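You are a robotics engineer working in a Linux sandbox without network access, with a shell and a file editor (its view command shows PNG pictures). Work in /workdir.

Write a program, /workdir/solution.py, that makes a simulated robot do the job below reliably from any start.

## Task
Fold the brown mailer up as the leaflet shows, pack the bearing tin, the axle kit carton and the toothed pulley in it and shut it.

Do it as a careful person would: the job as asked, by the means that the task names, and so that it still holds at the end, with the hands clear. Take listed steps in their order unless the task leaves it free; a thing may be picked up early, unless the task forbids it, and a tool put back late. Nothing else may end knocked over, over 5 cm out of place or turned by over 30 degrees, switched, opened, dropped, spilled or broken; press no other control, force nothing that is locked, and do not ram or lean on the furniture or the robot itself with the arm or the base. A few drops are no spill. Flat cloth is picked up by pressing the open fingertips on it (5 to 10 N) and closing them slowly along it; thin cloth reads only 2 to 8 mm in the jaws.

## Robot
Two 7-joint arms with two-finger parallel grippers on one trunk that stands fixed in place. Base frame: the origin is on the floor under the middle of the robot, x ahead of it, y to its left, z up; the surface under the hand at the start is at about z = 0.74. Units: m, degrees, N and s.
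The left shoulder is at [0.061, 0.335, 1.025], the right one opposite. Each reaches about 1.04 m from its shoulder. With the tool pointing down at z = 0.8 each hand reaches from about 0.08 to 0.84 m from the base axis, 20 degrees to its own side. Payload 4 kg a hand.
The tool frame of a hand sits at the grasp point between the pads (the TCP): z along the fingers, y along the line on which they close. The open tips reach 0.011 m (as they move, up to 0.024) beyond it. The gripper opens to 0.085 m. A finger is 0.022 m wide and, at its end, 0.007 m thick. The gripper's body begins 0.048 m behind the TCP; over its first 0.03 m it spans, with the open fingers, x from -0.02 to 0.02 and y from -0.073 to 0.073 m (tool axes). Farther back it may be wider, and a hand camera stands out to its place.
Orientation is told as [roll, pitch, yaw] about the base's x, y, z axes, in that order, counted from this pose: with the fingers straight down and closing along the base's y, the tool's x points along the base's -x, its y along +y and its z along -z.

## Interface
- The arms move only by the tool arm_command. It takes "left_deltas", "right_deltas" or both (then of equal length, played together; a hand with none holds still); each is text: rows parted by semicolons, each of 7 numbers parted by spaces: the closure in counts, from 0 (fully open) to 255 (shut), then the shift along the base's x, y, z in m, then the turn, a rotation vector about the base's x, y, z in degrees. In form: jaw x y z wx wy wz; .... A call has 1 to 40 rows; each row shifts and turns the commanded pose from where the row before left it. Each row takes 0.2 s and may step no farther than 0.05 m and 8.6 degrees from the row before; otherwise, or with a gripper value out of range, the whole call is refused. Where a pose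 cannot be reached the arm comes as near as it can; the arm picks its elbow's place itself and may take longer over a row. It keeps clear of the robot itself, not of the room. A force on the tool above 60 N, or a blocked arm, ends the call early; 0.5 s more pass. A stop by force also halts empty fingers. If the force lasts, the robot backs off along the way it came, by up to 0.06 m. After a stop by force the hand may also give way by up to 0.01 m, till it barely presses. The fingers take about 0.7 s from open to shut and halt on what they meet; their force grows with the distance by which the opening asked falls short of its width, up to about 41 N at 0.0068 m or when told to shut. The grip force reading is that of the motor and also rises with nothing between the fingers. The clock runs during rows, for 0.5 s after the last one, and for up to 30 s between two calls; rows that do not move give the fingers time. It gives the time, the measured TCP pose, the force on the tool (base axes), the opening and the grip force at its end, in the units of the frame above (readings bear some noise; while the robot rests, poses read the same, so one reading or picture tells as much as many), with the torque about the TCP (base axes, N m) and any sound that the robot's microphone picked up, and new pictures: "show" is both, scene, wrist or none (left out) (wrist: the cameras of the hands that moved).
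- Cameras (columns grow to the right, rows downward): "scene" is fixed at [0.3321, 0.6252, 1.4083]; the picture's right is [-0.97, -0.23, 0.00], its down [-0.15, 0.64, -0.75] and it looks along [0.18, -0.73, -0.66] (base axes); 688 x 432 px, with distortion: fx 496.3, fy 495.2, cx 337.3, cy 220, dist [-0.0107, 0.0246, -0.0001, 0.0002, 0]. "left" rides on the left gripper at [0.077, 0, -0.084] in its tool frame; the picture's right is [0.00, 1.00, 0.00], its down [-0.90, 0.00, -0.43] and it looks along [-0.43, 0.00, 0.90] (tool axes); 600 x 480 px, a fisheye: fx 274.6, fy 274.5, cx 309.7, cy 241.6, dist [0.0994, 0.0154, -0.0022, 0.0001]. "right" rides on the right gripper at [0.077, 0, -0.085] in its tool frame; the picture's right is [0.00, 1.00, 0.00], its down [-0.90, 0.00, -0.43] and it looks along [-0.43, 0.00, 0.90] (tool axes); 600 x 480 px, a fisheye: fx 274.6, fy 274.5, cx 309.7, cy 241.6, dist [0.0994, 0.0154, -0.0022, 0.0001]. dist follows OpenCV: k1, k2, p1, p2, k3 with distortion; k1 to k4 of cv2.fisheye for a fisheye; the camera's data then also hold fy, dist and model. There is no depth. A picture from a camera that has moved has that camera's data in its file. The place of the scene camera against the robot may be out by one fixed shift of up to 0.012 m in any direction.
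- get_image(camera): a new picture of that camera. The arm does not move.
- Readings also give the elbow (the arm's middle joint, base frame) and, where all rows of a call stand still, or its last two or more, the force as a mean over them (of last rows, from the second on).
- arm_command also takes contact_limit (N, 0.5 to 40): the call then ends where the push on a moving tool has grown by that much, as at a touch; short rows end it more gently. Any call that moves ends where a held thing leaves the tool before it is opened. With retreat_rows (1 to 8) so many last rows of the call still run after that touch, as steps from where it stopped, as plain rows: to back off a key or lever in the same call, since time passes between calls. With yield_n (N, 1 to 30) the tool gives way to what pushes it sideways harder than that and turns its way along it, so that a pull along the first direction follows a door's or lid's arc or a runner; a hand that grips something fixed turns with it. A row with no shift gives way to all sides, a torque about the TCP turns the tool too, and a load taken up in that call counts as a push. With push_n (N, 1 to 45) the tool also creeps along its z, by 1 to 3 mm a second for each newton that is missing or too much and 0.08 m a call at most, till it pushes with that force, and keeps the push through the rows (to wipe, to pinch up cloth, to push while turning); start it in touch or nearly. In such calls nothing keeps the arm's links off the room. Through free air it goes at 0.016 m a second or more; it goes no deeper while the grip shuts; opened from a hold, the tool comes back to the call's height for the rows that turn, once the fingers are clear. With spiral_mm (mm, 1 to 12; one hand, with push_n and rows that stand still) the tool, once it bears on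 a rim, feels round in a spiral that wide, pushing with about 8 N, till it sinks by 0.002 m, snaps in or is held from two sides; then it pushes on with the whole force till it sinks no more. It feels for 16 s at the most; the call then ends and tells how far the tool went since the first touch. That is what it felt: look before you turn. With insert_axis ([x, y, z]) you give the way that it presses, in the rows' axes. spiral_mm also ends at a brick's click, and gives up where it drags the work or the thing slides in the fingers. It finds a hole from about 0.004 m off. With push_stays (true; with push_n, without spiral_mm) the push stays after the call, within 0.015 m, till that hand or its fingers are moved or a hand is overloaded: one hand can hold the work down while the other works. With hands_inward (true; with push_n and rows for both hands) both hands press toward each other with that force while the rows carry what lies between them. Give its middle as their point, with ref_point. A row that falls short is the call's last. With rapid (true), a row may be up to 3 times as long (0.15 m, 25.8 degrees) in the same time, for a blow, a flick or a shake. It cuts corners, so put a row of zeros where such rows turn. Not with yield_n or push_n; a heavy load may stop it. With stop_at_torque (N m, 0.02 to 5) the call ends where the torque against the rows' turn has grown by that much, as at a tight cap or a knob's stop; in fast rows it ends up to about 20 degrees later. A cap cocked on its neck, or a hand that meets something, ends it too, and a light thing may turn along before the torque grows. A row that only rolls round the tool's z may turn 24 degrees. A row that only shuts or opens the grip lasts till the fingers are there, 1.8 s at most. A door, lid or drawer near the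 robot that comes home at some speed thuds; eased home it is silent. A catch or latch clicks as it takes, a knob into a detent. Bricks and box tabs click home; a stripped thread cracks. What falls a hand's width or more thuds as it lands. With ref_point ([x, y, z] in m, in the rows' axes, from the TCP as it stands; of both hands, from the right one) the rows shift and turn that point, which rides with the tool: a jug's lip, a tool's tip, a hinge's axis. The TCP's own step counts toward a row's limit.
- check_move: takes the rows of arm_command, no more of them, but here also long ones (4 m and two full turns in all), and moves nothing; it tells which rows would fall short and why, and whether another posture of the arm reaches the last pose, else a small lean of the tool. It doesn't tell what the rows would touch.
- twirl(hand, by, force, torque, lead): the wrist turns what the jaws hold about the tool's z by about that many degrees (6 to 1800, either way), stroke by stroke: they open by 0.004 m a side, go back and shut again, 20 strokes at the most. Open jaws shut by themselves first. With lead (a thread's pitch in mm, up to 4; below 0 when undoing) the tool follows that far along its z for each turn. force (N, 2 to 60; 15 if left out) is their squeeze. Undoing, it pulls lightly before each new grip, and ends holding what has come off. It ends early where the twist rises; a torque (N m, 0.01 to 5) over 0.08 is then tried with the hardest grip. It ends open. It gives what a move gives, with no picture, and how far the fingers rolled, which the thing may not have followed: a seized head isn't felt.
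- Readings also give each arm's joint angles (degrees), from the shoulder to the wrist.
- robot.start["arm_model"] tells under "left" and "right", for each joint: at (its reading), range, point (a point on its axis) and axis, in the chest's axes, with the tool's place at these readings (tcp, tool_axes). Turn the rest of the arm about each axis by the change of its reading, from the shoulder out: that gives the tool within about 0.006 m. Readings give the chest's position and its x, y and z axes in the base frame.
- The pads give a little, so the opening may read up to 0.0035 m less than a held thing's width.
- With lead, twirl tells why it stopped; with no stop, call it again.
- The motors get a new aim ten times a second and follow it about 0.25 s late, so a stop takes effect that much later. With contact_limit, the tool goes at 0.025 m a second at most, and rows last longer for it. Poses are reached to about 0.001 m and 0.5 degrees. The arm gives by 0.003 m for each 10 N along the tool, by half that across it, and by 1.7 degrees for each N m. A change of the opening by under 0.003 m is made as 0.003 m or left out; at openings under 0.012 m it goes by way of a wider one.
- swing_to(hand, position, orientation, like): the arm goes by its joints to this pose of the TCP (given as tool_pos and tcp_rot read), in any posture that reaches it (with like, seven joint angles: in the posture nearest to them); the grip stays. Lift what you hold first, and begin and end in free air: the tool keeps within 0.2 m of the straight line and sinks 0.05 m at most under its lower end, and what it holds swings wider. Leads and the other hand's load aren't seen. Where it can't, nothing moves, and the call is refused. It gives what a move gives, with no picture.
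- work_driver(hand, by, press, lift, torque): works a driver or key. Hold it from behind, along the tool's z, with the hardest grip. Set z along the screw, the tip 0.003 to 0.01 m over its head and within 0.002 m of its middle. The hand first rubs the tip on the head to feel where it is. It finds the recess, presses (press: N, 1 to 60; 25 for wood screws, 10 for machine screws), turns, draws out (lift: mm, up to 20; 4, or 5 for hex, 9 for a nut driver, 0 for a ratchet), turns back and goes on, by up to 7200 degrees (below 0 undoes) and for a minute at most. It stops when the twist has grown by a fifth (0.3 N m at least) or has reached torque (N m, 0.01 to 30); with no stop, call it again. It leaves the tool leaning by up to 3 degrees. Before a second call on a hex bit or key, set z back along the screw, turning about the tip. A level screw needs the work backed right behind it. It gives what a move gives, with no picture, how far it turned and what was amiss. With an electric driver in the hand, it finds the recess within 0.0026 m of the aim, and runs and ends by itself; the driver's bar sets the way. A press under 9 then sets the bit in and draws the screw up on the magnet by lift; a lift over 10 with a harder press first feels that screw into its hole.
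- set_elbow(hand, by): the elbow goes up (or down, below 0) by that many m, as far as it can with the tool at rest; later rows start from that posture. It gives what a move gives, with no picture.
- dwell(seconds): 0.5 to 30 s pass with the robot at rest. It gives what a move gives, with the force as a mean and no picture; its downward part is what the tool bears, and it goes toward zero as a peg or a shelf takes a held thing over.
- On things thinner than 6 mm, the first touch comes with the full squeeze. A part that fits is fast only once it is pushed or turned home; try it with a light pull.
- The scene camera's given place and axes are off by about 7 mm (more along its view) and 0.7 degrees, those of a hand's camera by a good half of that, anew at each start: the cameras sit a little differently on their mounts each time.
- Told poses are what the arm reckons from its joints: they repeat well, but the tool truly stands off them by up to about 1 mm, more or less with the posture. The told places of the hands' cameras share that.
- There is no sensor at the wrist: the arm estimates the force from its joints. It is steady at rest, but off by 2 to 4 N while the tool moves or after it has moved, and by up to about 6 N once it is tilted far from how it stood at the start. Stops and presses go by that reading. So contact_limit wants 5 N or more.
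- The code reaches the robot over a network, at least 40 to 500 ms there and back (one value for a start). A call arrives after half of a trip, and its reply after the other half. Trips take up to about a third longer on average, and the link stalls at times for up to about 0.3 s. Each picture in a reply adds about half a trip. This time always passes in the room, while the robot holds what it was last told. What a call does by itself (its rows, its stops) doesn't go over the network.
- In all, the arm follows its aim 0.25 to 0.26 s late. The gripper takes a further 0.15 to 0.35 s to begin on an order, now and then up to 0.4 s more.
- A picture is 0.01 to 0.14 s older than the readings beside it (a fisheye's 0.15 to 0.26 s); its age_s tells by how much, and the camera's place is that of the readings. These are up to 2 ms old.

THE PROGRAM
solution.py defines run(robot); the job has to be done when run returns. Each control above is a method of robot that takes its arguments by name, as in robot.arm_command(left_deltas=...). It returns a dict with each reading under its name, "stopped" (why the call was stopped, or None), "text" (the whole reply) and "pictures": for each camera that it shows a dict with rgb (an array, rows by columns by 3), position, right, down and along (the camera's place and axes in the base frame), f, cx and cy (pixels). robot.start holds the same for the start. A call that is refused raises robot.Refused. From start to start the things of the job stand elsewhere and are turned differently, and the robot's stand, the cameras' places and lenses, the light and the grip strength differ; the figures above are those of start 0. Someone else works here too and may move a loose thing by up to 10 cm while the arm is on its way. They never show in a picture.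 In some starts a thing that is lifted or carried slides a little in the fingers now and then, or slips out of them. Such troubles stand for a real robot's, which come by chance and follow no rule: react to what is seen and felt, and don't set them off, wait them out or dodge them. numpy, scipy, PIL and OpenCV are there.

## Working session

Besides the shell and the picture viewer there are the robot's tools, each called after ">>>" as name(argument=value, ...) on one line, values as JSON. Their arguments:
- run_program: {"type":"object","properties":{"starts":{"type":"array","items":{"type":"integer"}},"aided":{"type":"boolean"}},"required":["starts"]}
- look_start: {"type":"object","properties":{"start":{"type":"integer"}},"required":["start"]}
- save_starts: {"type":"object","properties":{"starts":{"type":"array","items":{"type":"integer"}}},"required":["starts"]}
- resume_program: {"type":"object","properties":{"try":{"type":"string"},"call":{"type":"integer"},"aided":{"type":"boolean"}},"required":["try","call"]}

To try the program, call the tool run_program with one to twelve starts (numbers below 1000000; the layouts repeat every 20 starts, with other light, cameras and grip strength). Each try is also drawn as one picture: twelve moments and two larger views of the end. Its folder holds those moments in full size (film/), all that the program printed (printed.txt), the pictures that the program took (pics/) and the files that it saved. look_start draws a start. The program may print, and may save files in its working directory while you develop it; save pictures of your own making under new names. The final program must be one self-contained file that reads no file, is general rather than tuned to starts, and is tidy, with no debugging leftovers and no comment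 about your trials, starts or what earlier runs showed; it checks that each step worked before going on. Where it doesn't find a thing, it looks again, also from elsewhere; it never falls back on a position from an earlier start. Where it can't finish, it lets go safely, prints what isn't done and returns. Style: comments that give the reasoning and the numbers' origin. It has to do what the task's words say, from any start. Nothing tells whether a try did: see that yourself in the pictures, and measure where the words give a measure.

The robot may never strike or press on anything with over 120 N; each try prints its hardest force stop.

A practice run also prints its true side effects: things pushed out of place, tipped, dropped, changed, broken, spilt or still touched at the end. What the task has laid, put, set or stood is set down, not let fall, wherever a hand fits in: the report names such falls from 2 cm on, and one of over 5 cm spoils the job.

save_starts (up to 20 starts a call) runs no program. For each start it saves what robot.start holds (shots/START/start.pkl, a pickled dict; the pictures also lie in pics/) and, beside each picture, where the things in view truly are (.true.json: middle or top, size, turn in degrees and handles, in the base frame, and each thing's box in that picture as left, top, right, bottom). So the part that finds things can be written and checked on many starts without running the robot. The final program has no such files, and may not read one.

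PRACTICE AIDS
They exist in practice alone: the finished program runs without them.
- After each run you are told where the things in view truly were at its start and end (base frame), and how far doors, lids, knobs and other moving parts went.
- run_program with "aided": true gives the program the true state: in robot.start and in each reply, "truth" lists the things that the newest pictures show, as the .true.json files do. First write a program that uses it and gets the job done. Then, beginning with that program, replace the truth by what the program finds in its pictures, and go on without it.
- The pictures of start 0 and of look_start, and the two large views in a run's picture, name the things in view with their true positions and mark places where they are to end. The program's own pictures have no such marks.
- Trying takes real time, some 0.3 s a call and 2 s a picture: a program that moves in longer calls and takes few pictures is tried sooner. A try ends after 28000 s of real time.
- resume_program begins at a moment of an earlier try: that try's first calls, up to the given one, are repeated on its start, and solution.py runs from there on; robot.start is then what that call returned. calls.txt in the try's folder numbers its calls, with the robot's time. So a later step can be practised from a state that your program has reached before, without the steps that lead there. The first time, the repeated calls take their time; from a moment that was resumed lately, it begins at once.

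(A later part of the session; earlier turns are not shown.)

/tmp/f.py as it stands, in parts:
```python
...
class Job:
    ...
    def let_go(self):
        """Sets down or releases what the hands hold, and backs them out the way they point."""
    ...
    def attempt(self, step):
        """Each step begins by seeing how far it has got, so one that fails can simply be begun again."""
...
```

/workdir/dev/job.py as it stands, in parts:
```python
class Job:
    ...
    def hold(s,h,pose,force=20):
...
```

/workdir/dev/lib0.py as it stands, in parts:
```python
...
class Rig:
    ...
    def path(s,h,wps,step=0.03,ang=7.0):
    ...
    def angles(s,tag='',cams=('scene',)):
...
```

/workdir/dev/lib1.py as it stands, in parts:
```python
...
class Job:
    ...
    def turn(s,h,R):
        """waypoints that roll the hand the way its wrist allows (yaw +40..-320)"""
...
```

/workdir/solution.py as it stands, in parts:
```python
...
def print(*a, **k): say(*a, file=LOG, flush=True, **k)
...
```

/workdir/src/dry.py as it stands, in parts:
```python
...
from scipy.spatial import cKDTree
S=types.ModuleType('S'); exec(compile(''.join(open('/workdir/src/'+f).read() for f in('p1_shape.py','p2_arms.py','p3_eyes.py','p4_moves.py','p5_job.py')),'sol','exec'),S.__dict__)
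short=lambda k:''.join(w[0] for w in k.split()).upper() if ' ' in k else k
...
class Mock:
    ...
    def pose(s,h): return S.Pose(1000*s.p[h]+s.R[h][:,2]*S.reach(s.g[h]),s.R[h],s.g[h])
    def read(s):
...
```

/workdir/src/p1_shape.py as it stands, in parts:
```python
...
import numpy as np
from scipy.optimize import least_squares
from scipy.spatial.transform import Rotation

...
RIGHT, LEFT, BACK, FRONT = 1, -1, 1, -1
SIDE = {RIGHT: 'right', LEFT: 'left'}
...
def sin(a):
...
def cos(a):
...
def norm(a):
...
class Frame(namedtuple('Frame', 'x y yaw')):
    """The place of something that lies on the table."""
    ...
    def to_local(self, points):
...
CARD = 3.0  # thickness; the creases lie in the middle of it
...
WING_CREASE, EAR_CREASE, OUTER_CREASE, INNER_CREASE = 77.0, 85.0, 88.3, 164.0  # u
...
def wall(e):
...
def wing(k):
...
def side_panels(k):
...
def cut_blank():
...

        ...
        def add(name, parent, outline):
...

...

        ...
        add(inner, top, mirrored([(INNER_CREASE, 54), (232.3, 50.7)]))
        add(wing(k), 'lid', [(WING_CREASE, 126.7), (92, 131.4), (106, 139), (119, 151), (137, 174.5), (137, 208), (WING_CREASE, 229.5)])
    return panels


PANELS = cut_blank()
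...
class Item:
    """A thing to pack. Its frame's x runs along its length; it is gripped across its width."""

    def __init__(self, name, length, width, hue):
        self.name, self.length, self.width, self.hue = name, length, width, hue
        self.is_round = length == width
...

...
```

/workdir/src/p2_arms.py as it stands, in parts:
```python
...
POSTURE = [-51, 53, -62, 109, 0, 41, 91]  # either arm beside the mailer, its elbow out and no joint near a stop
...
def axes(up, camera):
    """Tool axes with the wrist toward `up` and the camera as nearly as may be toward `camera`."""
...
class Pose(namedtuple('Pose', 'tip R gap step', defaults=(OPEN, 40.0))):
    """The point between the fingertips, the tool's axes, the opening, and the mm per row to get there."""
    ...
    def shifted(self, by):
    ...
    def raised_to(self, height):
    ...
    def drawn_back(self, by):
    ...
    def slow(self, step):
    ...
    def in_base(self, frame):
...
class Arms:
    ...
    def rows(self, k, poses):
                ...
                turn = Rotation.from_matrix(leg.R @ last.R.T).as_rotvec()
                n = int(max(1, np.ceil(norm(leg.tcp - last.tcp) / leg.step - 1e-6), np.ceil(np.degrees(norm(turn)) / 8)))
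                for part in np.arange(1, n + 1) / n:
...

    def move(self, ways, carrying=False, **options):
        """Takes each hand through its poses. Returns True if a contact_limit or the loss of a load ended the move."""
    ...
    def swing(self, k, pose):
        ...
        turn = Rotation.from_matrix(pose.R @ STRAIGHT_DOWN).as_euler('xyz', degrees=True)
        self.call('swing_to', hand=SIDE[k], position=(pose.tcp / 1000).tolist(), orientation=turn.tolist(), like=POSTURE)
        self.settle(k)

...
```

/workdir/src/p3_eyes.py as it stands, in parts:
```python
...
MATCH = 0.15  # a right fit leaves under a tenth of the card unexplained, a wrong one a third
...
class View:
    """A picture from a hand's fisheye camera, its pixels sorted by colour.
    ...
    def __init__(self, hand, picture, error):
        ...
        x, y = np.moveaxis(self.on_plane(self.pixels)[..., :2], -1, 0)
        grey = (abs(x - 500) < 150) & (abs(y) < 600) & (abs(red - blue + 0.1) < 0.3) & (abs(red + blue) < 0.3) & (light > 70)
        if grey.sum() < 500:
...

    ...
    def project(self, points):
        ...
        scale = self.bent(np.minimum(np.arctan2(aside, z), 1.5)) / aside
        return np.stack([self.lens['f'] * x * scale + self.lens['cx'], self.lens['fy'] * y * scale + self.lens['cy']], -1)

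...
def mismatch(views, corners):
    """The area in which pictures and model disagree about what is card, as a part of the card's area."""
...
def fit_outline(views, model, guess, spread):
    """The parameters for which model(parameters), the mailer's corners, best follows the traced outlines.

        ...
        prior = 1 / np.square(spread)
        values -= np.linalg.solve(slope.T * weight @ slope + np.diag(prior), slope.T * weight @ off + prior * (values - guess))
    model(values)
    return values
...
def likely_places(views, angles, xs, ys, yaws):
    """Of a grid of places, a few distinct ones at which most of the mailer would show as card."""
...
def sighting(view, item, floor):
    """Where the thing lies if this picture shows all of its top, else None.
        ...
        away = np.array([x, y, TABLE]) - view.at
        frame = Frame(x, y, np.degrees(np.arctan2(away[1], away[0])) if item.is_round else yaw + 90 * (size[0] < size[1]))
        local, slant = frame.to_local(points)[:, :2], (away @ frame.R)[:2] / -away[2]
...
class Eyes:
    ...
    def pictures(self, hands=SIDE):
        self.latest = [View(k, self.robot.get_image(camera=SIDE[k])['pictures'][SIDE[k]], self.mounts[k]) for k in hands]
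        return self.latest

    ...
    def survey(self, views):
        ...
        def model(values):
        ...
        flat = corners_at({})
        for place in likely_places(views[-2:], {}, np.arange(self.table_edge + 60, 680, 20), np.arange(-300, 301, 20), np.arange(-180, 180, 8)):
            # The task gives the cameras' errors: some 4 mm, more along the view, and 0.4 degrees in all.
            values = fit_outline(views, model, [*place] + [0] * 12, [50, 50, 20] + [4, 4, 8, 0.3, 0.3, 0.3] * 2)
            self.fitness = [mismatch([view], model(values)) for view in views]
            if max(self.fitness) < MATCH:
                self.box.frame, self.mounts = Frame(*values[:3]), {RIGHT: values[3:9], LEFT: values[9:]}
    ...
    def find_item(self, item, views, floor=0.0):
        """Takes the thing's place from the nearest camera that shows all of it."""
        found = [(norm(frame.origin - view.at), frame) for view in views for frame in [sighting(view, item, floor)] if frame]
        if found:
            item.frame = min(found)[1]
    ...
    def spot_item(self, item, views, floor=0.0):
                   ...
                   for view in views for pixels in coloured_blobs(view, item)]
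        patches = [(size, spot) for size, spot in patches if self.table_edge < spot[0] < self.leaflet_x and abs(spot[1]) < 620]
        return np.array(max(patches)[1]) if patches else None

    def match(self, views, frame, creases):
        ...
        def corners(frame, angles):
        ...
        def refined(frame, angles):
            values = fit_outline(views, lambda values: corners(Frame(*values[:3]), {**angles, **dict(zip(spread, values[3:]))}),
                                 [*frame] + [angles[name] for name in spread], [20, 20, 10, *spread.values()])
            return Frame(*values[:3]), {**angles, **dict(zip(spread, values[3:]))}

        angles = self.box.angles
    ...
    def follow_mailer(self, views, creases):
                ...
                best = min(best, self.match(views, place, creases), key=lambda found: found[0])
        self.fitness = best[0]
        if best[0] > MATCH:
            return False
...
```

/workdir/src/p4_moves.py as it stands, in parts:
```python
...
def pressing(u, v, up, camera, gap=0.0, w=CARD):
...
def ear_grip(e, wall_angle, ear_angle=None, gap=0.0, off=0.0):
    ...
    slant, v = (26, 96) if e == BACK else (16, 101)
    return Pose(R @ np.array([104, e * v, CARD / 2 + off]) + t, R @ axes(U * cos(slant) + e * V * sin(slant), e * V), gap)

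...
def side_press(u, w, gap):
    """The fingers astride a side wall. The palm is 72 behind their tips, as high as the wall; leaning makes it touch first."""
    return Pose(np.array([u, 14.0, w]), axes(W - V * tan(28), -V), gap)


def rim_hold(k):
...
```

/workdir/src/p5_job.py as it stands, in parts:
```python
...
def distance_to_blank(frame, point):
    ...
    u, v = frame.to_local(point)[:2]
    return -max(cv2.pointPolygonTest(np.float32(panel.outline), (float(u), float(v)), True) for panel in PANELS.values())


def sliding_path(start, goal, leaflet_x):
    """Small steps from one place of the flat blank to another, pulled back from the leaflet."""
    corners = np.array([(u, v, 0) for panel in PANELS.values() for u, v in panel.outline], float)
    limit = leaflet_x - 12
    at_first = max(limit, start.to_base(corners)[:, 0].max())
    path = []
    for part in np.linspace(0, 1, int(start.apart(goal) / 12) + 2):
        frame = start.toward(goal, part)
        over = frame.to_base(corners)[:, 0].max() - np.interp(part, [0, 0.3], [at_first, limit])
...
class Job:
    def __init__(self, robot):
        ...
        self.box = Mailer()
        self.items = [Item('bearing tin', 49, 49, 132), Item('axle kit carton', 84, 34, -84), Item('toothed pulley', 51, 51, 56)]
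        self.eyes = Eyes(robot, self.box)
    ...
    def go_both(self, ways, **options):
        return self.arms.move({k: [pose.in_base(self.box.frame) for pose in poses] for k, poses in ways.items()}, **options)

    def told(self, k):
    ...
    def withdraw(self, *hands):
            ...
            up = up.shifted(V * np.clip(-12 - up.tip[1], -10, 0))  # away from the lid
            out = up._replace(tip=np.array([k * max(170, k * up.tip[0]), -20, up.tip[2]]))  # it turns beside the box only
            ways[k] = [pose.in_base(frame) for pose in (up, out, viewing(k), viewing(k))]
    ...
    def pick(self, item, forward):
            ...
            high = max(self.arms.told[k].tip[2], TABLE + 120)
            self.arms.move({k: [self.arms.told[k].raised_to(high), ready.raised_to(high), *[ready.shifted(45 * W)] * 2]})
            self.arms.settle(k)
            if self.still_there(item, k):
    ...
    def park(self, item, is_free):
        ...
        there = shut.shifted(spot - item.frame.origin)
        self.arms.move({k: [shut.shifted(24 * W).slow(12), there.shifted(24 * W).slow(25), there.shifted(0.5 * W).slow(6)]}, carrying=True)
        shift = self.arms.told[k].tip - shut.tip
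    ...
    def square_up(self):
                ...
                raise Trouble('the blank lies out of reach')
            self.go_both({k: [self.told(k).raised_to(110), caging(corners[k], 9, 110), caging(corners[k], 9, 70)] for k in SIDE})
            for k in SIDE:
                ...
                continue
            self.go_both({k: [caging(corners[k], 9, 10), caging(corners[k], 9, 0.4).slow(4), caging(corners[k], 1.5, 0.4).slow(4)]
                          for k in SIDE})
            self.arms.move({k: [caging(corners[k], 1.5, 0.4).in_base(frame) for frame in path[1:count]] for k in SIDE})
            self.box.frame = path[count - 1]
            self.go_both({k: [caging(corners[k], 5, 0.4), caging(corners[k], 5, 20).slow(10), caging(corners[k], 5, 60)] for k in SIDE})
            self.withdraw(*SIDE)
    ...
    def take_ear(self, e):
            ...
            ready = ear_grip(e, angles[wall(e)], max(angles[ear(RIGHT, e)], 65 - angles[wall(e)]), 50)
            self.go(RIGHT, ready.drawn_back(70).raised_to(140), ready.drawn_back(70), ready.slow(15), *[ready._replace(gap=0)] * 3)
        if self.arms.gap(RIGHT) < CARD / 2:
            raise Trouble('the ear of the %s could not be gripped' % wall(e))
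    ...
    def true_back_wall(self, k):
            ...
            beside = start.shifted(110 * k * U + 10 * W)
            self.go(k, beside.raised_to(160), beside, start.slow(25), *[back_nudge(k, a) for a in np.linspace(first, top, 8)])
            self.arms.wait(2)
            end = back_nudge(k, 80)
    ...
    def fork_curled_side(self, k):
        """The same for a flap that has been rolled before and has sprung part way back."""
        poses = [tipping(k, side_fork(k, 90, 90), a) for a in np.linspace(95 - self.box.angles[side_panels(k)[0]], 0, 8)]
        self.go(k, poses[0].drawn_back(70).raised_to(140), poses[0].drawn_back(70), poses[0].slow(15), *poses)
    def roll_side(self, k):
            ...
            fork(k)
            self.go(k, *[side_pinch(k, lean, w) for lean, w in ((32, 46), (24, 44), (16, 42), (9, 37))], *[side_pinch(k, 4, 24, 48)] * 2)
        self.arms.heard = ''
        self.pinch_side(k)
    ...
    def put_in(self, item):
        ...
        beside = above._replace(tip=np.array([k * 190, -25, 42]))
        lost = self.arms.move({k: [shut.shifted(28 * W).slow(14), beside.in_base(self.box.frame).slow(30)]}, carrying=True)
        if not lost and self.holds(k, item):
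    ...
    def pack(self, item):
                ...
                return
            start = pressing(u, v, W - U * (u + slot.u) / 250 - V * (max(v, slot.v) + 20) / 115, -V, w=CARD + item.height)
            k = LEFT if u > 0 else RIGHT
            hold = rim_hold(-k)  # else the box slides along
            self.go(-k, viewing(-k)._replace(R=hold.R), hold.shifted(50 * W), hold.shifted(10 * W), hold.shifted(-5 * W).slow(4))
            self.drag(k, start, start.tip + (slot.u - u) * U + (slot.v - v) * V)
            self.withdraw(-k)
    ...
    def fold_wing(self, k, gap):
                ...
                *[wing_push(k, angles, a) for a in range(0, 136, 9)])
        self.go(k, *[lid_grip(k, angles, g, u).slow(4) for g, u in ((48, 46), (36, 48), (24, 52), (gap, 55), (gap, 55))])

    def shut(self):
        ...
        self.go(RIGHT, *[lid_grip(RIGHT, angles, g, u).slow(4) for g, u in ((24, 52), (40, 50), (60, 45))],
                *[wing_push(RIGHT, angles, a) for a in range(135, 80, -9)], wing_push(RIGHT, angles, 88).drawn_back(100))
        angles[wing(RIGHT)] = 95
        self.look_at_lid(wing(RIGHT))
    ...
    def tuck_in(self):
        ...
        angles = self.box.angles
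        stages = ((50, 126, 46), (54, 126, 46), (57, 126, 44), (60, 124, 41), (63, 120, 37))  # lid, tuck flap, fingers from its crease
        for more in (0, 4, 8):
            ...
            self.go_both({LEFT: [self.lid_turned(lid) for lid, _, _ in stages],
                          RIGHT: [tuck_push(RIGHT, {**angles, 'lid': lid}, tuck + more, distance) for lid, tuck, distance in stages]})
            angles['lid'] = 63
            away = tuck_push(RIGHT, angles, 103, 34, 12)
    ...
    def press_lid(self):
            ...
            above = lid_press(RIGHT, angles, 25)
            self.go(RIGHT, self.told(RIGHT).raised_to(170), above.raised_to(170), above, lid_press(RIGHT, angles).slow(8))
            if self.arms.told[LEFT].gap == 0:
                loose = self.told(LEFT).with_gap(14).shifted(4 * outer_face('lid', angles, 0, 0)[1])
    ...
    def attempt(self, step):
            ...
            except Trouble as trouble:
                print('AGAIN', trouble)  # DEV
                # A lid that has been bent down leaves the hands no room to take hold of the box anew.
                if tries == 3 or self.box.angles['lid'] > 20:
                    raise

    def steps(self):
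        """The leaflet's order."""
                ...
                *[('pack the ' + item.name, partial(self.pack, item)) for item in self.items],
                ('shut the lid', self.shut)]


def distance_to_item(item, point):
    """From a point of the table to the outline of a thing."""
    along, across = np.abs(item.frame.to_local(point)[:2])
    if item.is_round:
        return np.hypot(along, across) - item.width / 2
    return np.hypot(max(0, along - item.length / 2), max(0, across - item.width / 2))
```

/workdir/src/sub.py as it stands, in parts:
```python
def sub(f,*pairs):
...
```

```bash
cd /workdir/src; mkdir -p /tmp/before; cp p?_*.py /tmp/before/; cat > /tmp/tidy.py <<'EOF'
from sub import sub
sub('p1_shape.py',
 ("""        add(wing(k), 'lid', [(WING_CREASE, 126.7), (92, 131.4), (106, 139), (119, 151), (137, 174.5), (137, 208), (WING_CREASE, 229.5)])""",
  """        add(wing(k), 'lid', [(WING_CREASE, 126.7), (92, 131.4), (106, 139), (119, 151), (137, 174.5), (137, 208),
                             (WING_CREASE, 229.5)])"""),
 ('''    """A thing to pack. Its frame's x runs along its length; it is gripped across its width."""''',
  '''    """A thing to pack. Its frame's x runs along its length; it is gripped across its width.

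    The hue is its colour's direction in the plane of View's red and blue.
    """'''))
sub('p2_arms.py',
 ("""                n = int(max(1, np.ceil(norm(leg.tcp - last.tcp) / leg.step - 1e-6), np.ceil(np.degrees(norm(turn)) / 8)))""",
  """                # A row may turn by 8.6 degrees at most.
                n = int(np.ceil(max(1, norm(leg.tcp - last.tcp) / leg.step - 1e-6, np.degrees(norm(turn)) / 8)))"""),
 ("""position=(pose.tcp / 1000).tolist(), orientation=turn.tolist(), like=POSTURE)""",
  """position=(pose.tcp / 1000).tolist(), orientation=turn.tolist(),
                  like=POSTURE)"""))
sub('p3_eyes.py',
 ("""        grey = (abs(x - 500) < 150) & (abs(y) < 600) & (abs(red - blue + 0.1) < 0.3) & (abs(red + blue) < 0.3) & (light > 70)""",
  """        # The table's colour is taken from the nearly grey pixels in front of the robot.
        ahead = (abs(x - 500) < 150) & (abs(y) < 600)
        grey = ahead & (abs(red - blue + 0.1) < 0.3) & (abs(red + blue) < 0.3) & (light > 70)"""),
 ("""        return np.stack([self.lens['f'] * x * scale + self.lens['cx'], self.lens['fy'] * y * scale + self.lens['cy']], -1)""",
  """        lens = self.lens
        return np.stack([lens['f'] * x * scale + lens['cx'], lens['fy'] * y * scale + lens['cy']], -1)"""),
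 ("""        values -= np.linalg.solve(slope.T * weight @ slope + np.diag(prior), slope.T * weight @ off + prior * (values - guess))""",
  """        values -= np.linalg.solve(slope.T * weight @ slope + np.diag(prior),
                                  slope.T * weight @ off + prior * (values - guess))"""),
 ("""        frame = Frame(x, y, np.degrees(np.arctan2(away[1], away[0])) if item.is_round else yaw + 90 * (size[0] < size[1]))""",
  """        yaw = np.degrees(np.arctan2(away[1], away[0])) if item.is_round else yaw + 90 * (size[0] < size[1])
        frame = Frame(x, y, yaw)"""),
 ("""        self.latest = [View(k, self.robot.get_image(camera=SIDE[k])['pictures'][SIDE[k]], self.mounts[k]) for k in hands]""",
  """        self.latest = [View(k, self.robot.get_image(camera=SIDE[k])['pictures'][SIDE[k]], self.mounts[k])
                       for k in hands]"""),
 ("""        for place in likely_places(views[-2:], {}, np.arange(self.table_edge + 60, 680, 20), np.arange(-300, 301, 20), np.arange(-180, 180, 8)):""",
  """        xs, ys, yaws = np.arange(self.table_edge + 60, 680, 20), np.arange(-300, 301, 20), np.arange(-180, 180, 8)
        for place in likely_places(views[-2:], {}, xs, ys, yaws):"""),
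 ("""            self.fitness = [mismatch([view], model(values)) for view in views]
            if max(self.fitness) < MATCH:""",
  """            self.fitness = [mismatch([view], model(values)) for view in views]  # DEV
            if all(mismatch([view], model(values)) < MATCH for view in views):"""),
 ("""        self.fitness = best[0]
""", """        self.fitness = best[0]  # DEV
"""),
 ("""        found = [(norm(frame.origin - view.at), frame) for view in views for frame in [sighting(view, item, floor)] if frame]""",
  """        found = [(norm(frame.origin - view.at), frame)
                 for view in views for frame in [sighting(view, item, floor)] if frame]"""),
 ("""        patches = [(size, spot) for size, spot in patches if self.table_edge < spot[0] < self.leaflet_x and abs(spot[1]) < 620]""",
  """        patches = [(size, spot) for size, spot in patches
                   if self.table_edge < spot[0] < self.leaflet_x and abs(spot[1]) < 620]"""),
 ("""            values = fit_outline(views, lambda values: corners(Frame(*values[:3]), {**angles, **dict(zip(spread, values[3:]))}),
                                 [*frame] + [angles[name] for name in spread], [20, 20, 10, *spread.values()])
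            return Frame(*values[:3]), {**angles, **dict(zip(spread, values[3:]))}
""", """            def unpacked(values):
                return Frame(*values[:3]), {**angles, **dict(zip(spread, values[3:]))}

            return unpacked(fit_outline(views, lambda values: corners(*unpacked(values)),
                                        [*frame] + [angles[name] for name in spread], [20, 20, 10, *spread.values()]))
"""))
sub('p4_moves.py',
 ("""    return Pose(R @ np.array([104, e * v, CARD / 2 + off]) + t, R @ axes(U * cos(slant) + e * V * sin(slant), e * V), gap)""",
  """    up = U * cos(slant) + e * V * sin(slant)
    return Pose(R @ np.array([104, e * v, CARD / 2 + off]) + t, R @ axes(up, e * V), gap)"""),
 ('''    """The fingers astride a side wall. The palm is 72 behind their tips, as high as the wall; leaning makes it touch first."""''',
  '''    """The fingers astride a side wall.

    The palm is 72 behind their tips, as high as the wall; leaning makes it touch first.
    """'''))
sub('p5_job.py',
 ("""    return -max(cv2.pointPolygonTest(np.float32(panel.outline), (float(u), float(v)), True) for panel in PANELS.values())
""", """    return -max(cv2.pointPolygonTest(np.float32(panel.outline), (float(u), float(v)), True)
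                for panel in PANELS.values())


def distance_to_item(item, point):
    \"\"\"From a point of the table to the outline of a thing.\"\"\"
    along, across = np.abs(item.frame.to_local(point)[:2])
    if item.is_round:
        return np.hypot(along, across) - item.width / 2
    return np.hypot(max(0, along - item.length / 2), max(0, across - item.width / 2))
"""),
 ('''                ('shut the lid', self.shut)]


def distance_to_item(item, point):
    """From a point of the table to the outline of a thing."""
    along, across = np.abs(item.frame.to_local(point)[:2])
    if item.is_round:
        return np.hypot(along, across) - item.width / 2
    return np.hypot(max(0, along - item.length / 2), max(0, across - item.width / 2))
''', '''                ('shut the lid', self.shut)]
'''),
 ("""        self.items = [Item('bearing tin', 49, 49, 132), Item('axle kit carton', 84, 34, -84), Item('toothed pulley', 51, 51, 56)]""",
  """        # Blue, yellow and purple; sizes and hues as measured on pictures of them.
        self.items = [Item('bearing tin', 49, 49, 132), Item('axle kit carton', 84, 34, -84),
                      Item('toothed pulley', 51, 51, 56)]"""),
 ("""        return self.arms.move({k: [pose.in_base(self.box.frame) for pose in poses] for k, poses in ways.items()}, **options)""",
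  """        return self.arms.move({k: [pose.in_base(self.box.frame) for pose in poses] for k, poses in ways.items()},
                              **options)"""),
 ("""            out = up._replace(tip=np.array([k * max(170, k * up.tip[0]), -20, up.tip[2]]))  # it turns beside the box only""",
  """            out = up._replace(tip=np.array([k * max(170, k * up.tip[0]), -20, up.tip[2]]))  # room to turn"""),
 ("""            self.arms.move({k: [self.arms.told[k].raised_to(high), ready.raised_to(high), *[ready.shifted(45 * W)] * 2]})""",
  """            self.arms.move({k: [self.arms.told[k].raised_to(high), ready.raised_to(high),
                                *[ready.shifted(45 * W)] * 2]})"""),
 ("""        self.arms.move({k: [shut.shifted(24 * W).slow(12), there.shifted(24 * W).slow(25), there.shifted(0.5 * W).slow(6)]}, carrying=True)""",
  """        # It is carried low, so that no harm is done if it slips.
        way = [shut.shifted(24 * W).slow(12), there.shifted(24 * W).slow(25), there.shifted(0.5 * W).slow(6)]
        self.arms.move({k: way}, carrying=True)"""),
 ("""            self.go_both({k: [self.told(k).raised_to(110), caging(corners[k], 9, 110), caging(corners[k], 9, 70)] for k in SIDE})""",
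  """            cage = {k: partial(caging, corners[k]) for k in SIDE}
            self.go_both({k: [self.told(k).raised_to(110), cage[k](9, 110), cage[k](9, 70)] for k in SIDE})"""),
 ("""            self.go_both({k: [caging(corners[k], 9, 10), caging(corners[k], 9, 0.4).slow(4), caging(corners[k], 1.5, 0.4).slow(4)]
                          for k in SIDE})
            self.arms.move({k: [caging(corners[k], 1.5, 0.4).in_base(frame) for frame in path[1:count]] for k in SIDE})""",
  """            self.go_both({k: [cage[k](9, 10), cage[k](9, 0.4).slow(4), cage[k](1.5, 0.4).slow(4)] for k in SIDE})
            self.arms.move({k: [cage[k](1.5, 0.4).in_base(frame) for frame in path[1:count]] for k in SIDE})"""),
 ("""            self.go_both({k: [caging(corners[k], 5, 0.4), caging(corners[k], 5, 20).slow(10), caging(corners[k], 5, 60)] for k in SIDE})""",
  """            self.go_both({k: [cage[k](5, 0.4), cage[k](5, 20).slow(10), cage[k](5, 60)] for k in SIDE})"""),
 ("""ready.drawn_back(70), ready.slow(15), *[ready._replace(gap=0)] * 3)""",
  """ready.drawn_back(70), ready.slow(15),
                    *[ready._replace(gap=0)] * 3)"""),
 ("""beside, start.slow(25), *[back_nudge(k, a) for a in np.linspace(first, top, 8)])""",
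  """beside, start.slow(25),
                    *[back_nudge(k, a) for a in np.linspace(first, top, 8)])"""),
 ("""        poses = [tipping(k, side_fork(k, 90, 90), a) for a in np.linspace(95 - self.box.angles[side_panels(k)[0]], 0, 8)]""",
  """        sprung = 95 - self.box.angles[side_panels(k)[0]]
        poses = [tipping(k, side_fork(k, 90, 90), a) for a in np.linspace(sprung, 0, 8)]"""),
 ("""((32, 46), (24, 44), (16, 42), (9, 37))], *[side_pinch(k, 4, 24, 48)] * 2)""",
  """((32, 46), (24, 44), (16, 42), (9, 37))],
                    *[side_pinch(k, 4, 24, 48)] * 2)"""),
 ("""        lost = self.arms.move({k: [shut.shifted(28 * W).slow(14), beside.in_base(self.box.frame).slow(30)]}, carrying=True)""",
  """        way = [shut.shifted(28 * W).slow(14), beside.in_base(self.box.frame).slow(30)]
        lost = self.arms.move({k: way}, carrying=True)"""),
 ("""            start = pressing(u, v, W - U * (u + slot.u) / 250 - V * (max(v, slot.v) + 20) / 115, -V, w=CARD + item.height)""",
  """            up = W - U * (u + slot.u) / 250 - V * (max(v, slot.v) + 20) / 115  # leaning away from wall and lid
            start = pressing(u, v, up, -V, w=CARD + item.height)"""),
 ("""hold.shifted(50 * W), hold.shifted(10 * W), hold.shifted(-5 * W).slow(4))""",
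  """hold.shifted(50 * W), hold.shifted(10 * W),
                    hold.shifted(-5 * W).slow(4))"""),
 ("""        self.go(k, *[lid_grip(k, angles, g, u).slow(4) for g, u in ((48, 46), (36, 48), (24, 52), (gap, 55), (gap, 55))])""",
  """        closing = ((48, 46), (36, 48), (24, 52), (gap, 55), (gap, 55))
        self.go(k, *[lid_grip(k, angles, g, u).slow(4) for g, u in closing])"""),
 ("""range(135, 80, -9)], wing_push(RIGHT, angles, 88).drawn_back(100))""",
  """range(135, 80, -9)],
                wing_push(RIGHT, angles, 88).drawn_back(100))"""),
 ("""        stages = ((50, 126, 46), (54, 126, 46), (57, 126, 44), (60, 124, 41), (63, 120, 37))  # lid, tuck flap, fingers from its crease""",
  """        # The lid's angle, the tuck flap's, and how far from its crease the fingers push it.
        stages = ((50, 126, 46), (54, 126, 46), (57, 126, 44), (60, 124, 41), (63, 120, 37))"""),
 ("""tuck + more, distance) for lid, tuck, distance in stages]})""",
  """tuck + more, distance)
                                  for lid, tuck, distance in stages]})"""),
 ("""above.raised_to(170), above, lid_press(RIGHT, angles).slow(8))""",
  """above.raised_to(170), above,
                    lid_press(RIGHT, angles).slow(8))"""),
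 ("""                print('AGAIN', trouble)  # DEV
                # A lid that has been bent down leaves the hands no room to take hold of the box anew.
                if tries == 3 or self.box.angles['lid'] > 20:
                    raise
""", """                # A lid that has been bent down leaves the hands no room to take hold of the box anew.
                if tries == 3 or self.box.angles['lid'] > 20:
                    raise
                print('Beginning a step again: %s.' % trouble)
"""))
sub('p1_shape.py', ("from scipy.optimize import least_squares\n", ""))
EOF
grep -n "least_squares" p?_*.py; python3 -c "import sys; sys.path.insert(0,'.'); exec(open('/tmp/tidy.py').read())"
cat > final.sh <<'EOF'
#!/bin/bash
cd /workdir/src; cat p1_shape.py p2_arms.py p3_eyes.py p4_moves.py p5_job.py p6_run.py | grep -v '# DEV' > ../solution.py; python3 -m py_compile ../solution.py
awk 'length>120 {print FNR": "$0}' ../solution.py
python3 - <<'P'
import ast,re,collections
s=open('/workdir/solution.py').read(); t=ast.parse(s)
used=collections.Counter([n.id for n in ast.walk(t) if isinstance(n,ast.Name) and isinstance(n.ctx,ast.Load)]+[n.attr for n in ast.walk(t) if isinstance(n,ast.Attribute) and isinstance(n.ctx,ast.Load)])
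for n in ast.walk(t):
    if isinstance(n,(ast.FunctionDef,ast.ClassDef)) and not used[n.name] and not n.name.startswith('__'): print('unused def',n.name)
    if isinstance(n,ast.Name) and isinstance(n.ctx,ast.Store) and not used[n.id] and n.id!='_': print('unused name',n.id,n.lineno)
    if isinstance(n,ast.Attribute) and isinstance(n.ctx,ast.Store) and not used[n.attr]: print('unused attr',n.attr,n.lineno)
    if isinstance(n,(ast.Import,ast.ImportFrom)):
        for a in n.names:
            if not used[a.asname or a.name]: print('unused import',a.name)
    if isinstance(n,ast.FunctionDef):
        loads={m.id for m in ast.walk(n) if isinstance(m,ast.Name) and isinstance(m.ctx,ast.Load)}
        for m in ast.walk(n):
            if isinstance(m,ast.Name) and isinstance(m.ctx,ast.Store) and m.id not in loads and m.id!='_': print('unused local',n.name,m.id)
            if isinstance(m,ast.arg) and m.arg not in loads and m.arg!='self': print('unused arg',n.name,m.arg)
import builtins,symtable
def walk(tb):
    for sy in tb.get_symbols():
        if sy.is_global() and sy.is_referenced() and sy.get_name() not in G and not hasattr(builtins,sy.get_name()): print('undefined',sy.get_name(),tb.get_name())
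    for c in tb.get_children(): walk(c)
top=symtable.symtable(s,'s','exec'); G={x.get_name() for x in top.get_symbols() if x.is_assigned() or x.is_imported() or x.is_namespace()}; walk(top)
P
wc -l ../solution.py
EOF
chmod +x final.sh; ./final.sh; cat dry.py | head -40; cat ../dev/brief.sh
```

```text
p1_shape.py:14:from scipy.optimize import least_squares
unused def run
1709 ../solution.py
"""dry run on a mock robot with mock eyes: dry.py START FIRST LAST"""
import sys,pickle,json,types; sys.path[:0]=['/workdir/dev']
import numpy as np, clear as C
from scipy.spatial.transform import Rotation as Rot
from scipy.spatial import cKDTree
S=types.ModuleType('S'); exec(compile(''.join(open('/workdir/src/'+f).read() for f in('p1_shape.py','p2_arms.py','p3_eyes.py','p4_moves.py','p5_job.py')),'sol','exec'),S.__dict__)
short=lambda k:''.join(w[0] for w in k.split()).upper() if ' ' in k else k
N=int(sys.argv[1]); first=int(sys.argv[2]); last=int(sys.argv[3]); T={}
for c in ('scene','left','right'): T.update({x['name']:x for x in json.load(open(f'/workdir/shots/{N}/pics/000_{c}.true.json'))['things']})
tf=lambda n:S.Frame(1000*T[n]['centre'][0],1000*T[n]['centre'][1],T[n]['yaw'])
class Eyes:
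    def __init__(s,robot,box): s.box=box; s.table_edge=240; s.leaflet_x=760; s.n=0
    def pictures(s,hands=S.SIDE): m.t+=1.2*len(hands); return list(hands)
    def survey(s,v): s.box.frame=tf('brown mailer'); return True
    def find_item(s,i,v,floor=0):
        if floor: sl=S.SLOTS[i.name]; s.n+=1; d=OFF if s.n%2 else(0,0); i.frame=S.Frame(*s.box.frame.to_base([sl.u+d[0],sl.v+d[1],0])[:2],0)
        i.frame=i.frame or tf(i.name); return True
    def spot_item(s,i,v,floor=0): return s.box.frame.origin
    def follow_mailer(s,v,c): return True
    def peek(s): pass
    def tab(s,*a): pass
    latest=[]
    def choose_shape(s,v,sh): s.box.angles.update(sh[SHAPE])
SHAPE=int(sys.argv[5]) if len(sys.argv)>5 else 0
OFF=eval(sys.argv[4]) if len(sys.argv)>4 else (0,0)
S.Eyes=Eyes
class Mock:
    Refused=KeyError
    def __init__(s):
        s.start=pickle.load(open(f'/workdir/shots/{N}/start.pkl','rb')); s.t=0
        s.p={h:np.array(s.start[h+'_tool_pos']) for h in ('left','right')}; s.R={h:Rot.from_euler('xyz',s.start[h+'_tcp_rot'],degrees=True).as_matrix()@S.STRAIGHT_DOWN for h in s.p}; s.g={h:85. for h in s.p}
    def pose(s,h): return S.Pose(1000*s.p[h]+s.R[h][:,2]*S.reach(s.g[h]),s.R[h],s.g[h])
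    def read(s):
        r={'stopped':None,'text':'heard: click','time_s':s.t}
        for h in s.p: r.update({h+'_tool_pos':s.p[h],h+'_tcp_rot':Rot.from_matrix(s.R[h]@S.STRAIGHT_DOWN).as_euler('xyz',degrees=True),h+'_finger_gap':s.g[h]/1000,h+'_wrist_force':[0,0,0],h+'_joint angles':[0]*7})
        return r
    def dwell(s,seconds):
        s.t+=seconds; r=s.read()
        if seconds==.5: r['left_finger_gap']=r['right_finger_gap']=.0095
        return r
#!/bin/bash
# brief.sh RUN : the notable lines of each start's log
for d in /workdir/runs/$1_start*; do echo "--- $(basename $d)"; grep -v "^edge\|^survey" $d/log.txt | grep "AGAIN\|TROUBLE\|LOST\|NOT FOUND\|lies at\|tilt\|STOP\|DONE" | grep -v "left the tool\|STOP press_home\|^home .*click" | sed 's/left_tool_pos.*//' | cut -c1-130 | tr '\n' '|' | sed 's/|/ | /g'; echo; done
```

```bash
cd /workdir/src; cat > p6_run.py <<'EOF'


def run(robot):
    job = Job(robot)
    steps = job.steps()
    try:
        while steps:
            job.attempt(steps[0][1])
            del steps[0]
        print('The mailer is folded, packed and shut.')
    except Exception as trouble:  # whatever it was, the hands are to end empty and clear
        print('Stopped: %s. Not done: %s.' % (trouble, ', '.join(name for name, _ in steps)))
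        try:
            job.let_go()
        except Trouble as trouble:
            print('The hands could not be drawn clear: %s.' % trouble)
EOF
sed -i 's/grep "AGAIN/grep "Beginning\\|AGAIN/' ../dev/brief.sh; ./final.sh; timeout 550 python3 dry.py 10 0 99 2>&1 | tail -30
```

```text
unused def run
1709 ../solution.py
   put_in<pack 9 r base=4/pad@8
   release<put_in 2 r RIW=7/link@0 r RWT=7/link@0
axle kit carton lies at 37.0 4.0
== pack the toothed pulley
   put_in<pack 9 r base=3/pad@8
toothed pulley lies at -20.0 -20.0
== shut the lid
   fold_wing<shut 24 l LLW=-1/palm@22
   fold_wing<shut 8 l LLW=-1/palm@2
wing gap 5.2
   fold_wing<shut 24 r RLW=-1/palm@22
   fold_wing<shut 8 r RLW=-1/palm@2
   shut 15 r RLW=-1/palm@0
   tuck_in<shut 32 r TF=-2/foll@22
   tuck_in<shut 7 r TF=-2/box@2
   tuck_in<shut 6 r TF=-2/link@0
   press_lid<shut 11 l LOW=6/foll@0 l LWT=6/foll@0
   press_lid<shut 8 r lid=-2/link@7
   bear_down<press_lid 5 r lid=-2/link@0
lid [  9.99 -34.01  80.24] [0 0 0]
   withdraw<press_lid 20 r lid=-2/back@0 r TF=-1/pad@0
lid [ 10.   -34.01  80.25] [0 0 0]
lid [ 10.   -34.    80.25] [0 0 0]
Traceback (most recent call last):
  File "/workdir/src/dry.py", line 83, in <module>
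    if i==0 or first<=i<=last: print('==',name); step()
                                                 ~~~~^^
  File "sol", line 1612, in shut
  File "sol", line 1679, in press_lid
S.Trouble: the lid does not stay shut
```

```bash
cd /workdir; grep -h "^lid" runs/039*/log.txt runs/040*/log.txt runs/041*/log.txt; cp solution.py src/final_043.py
```

```text
lid [  8.9 -38.9  68.3] [-0.9 -1.6  9.5]
lid [  9.  -39.1  68.5] [ 1.  -2.   9.6]
lid [  8.8 -39.2  68. ] [ 1.3 -3.   9.4]
lid [  7.9 -37.8  68.5] [-1.1 -5.4  8.5]
lid [  8.3 -37.9  69. ] [-0.2 -2.6  9.4]
lid [  8.8 -37.9  68.2] [-1.  -2.1  9.6]
lid [  7.  -39.1  68.3] [-3.  -4.1  9.5]
lid [  6.8 -38.1  68.2] [ 0.4 -3.1  8.6]
lid [ 10.5 -37.9  68.3] [-3.7 -3.3  8.3]
lid [  7.4 -37.9  68.2] [-0.5 -2.6 10. ]
lid [  7.8 -38.6  68.8] [ 1.  -1.2  9.6]
lid [  8.  -39.1  68.2] [ 0.8 -3.   8.5]
lid [  8.8 -38.4  83.4] [-0.4 -0.9  9.5]
lid [  9.6 -38.2  83.3] [-2.3 -3.9 15.3]
lid [  7.7 -37.3  67.9] [-5.  -6.2 20.8]
```

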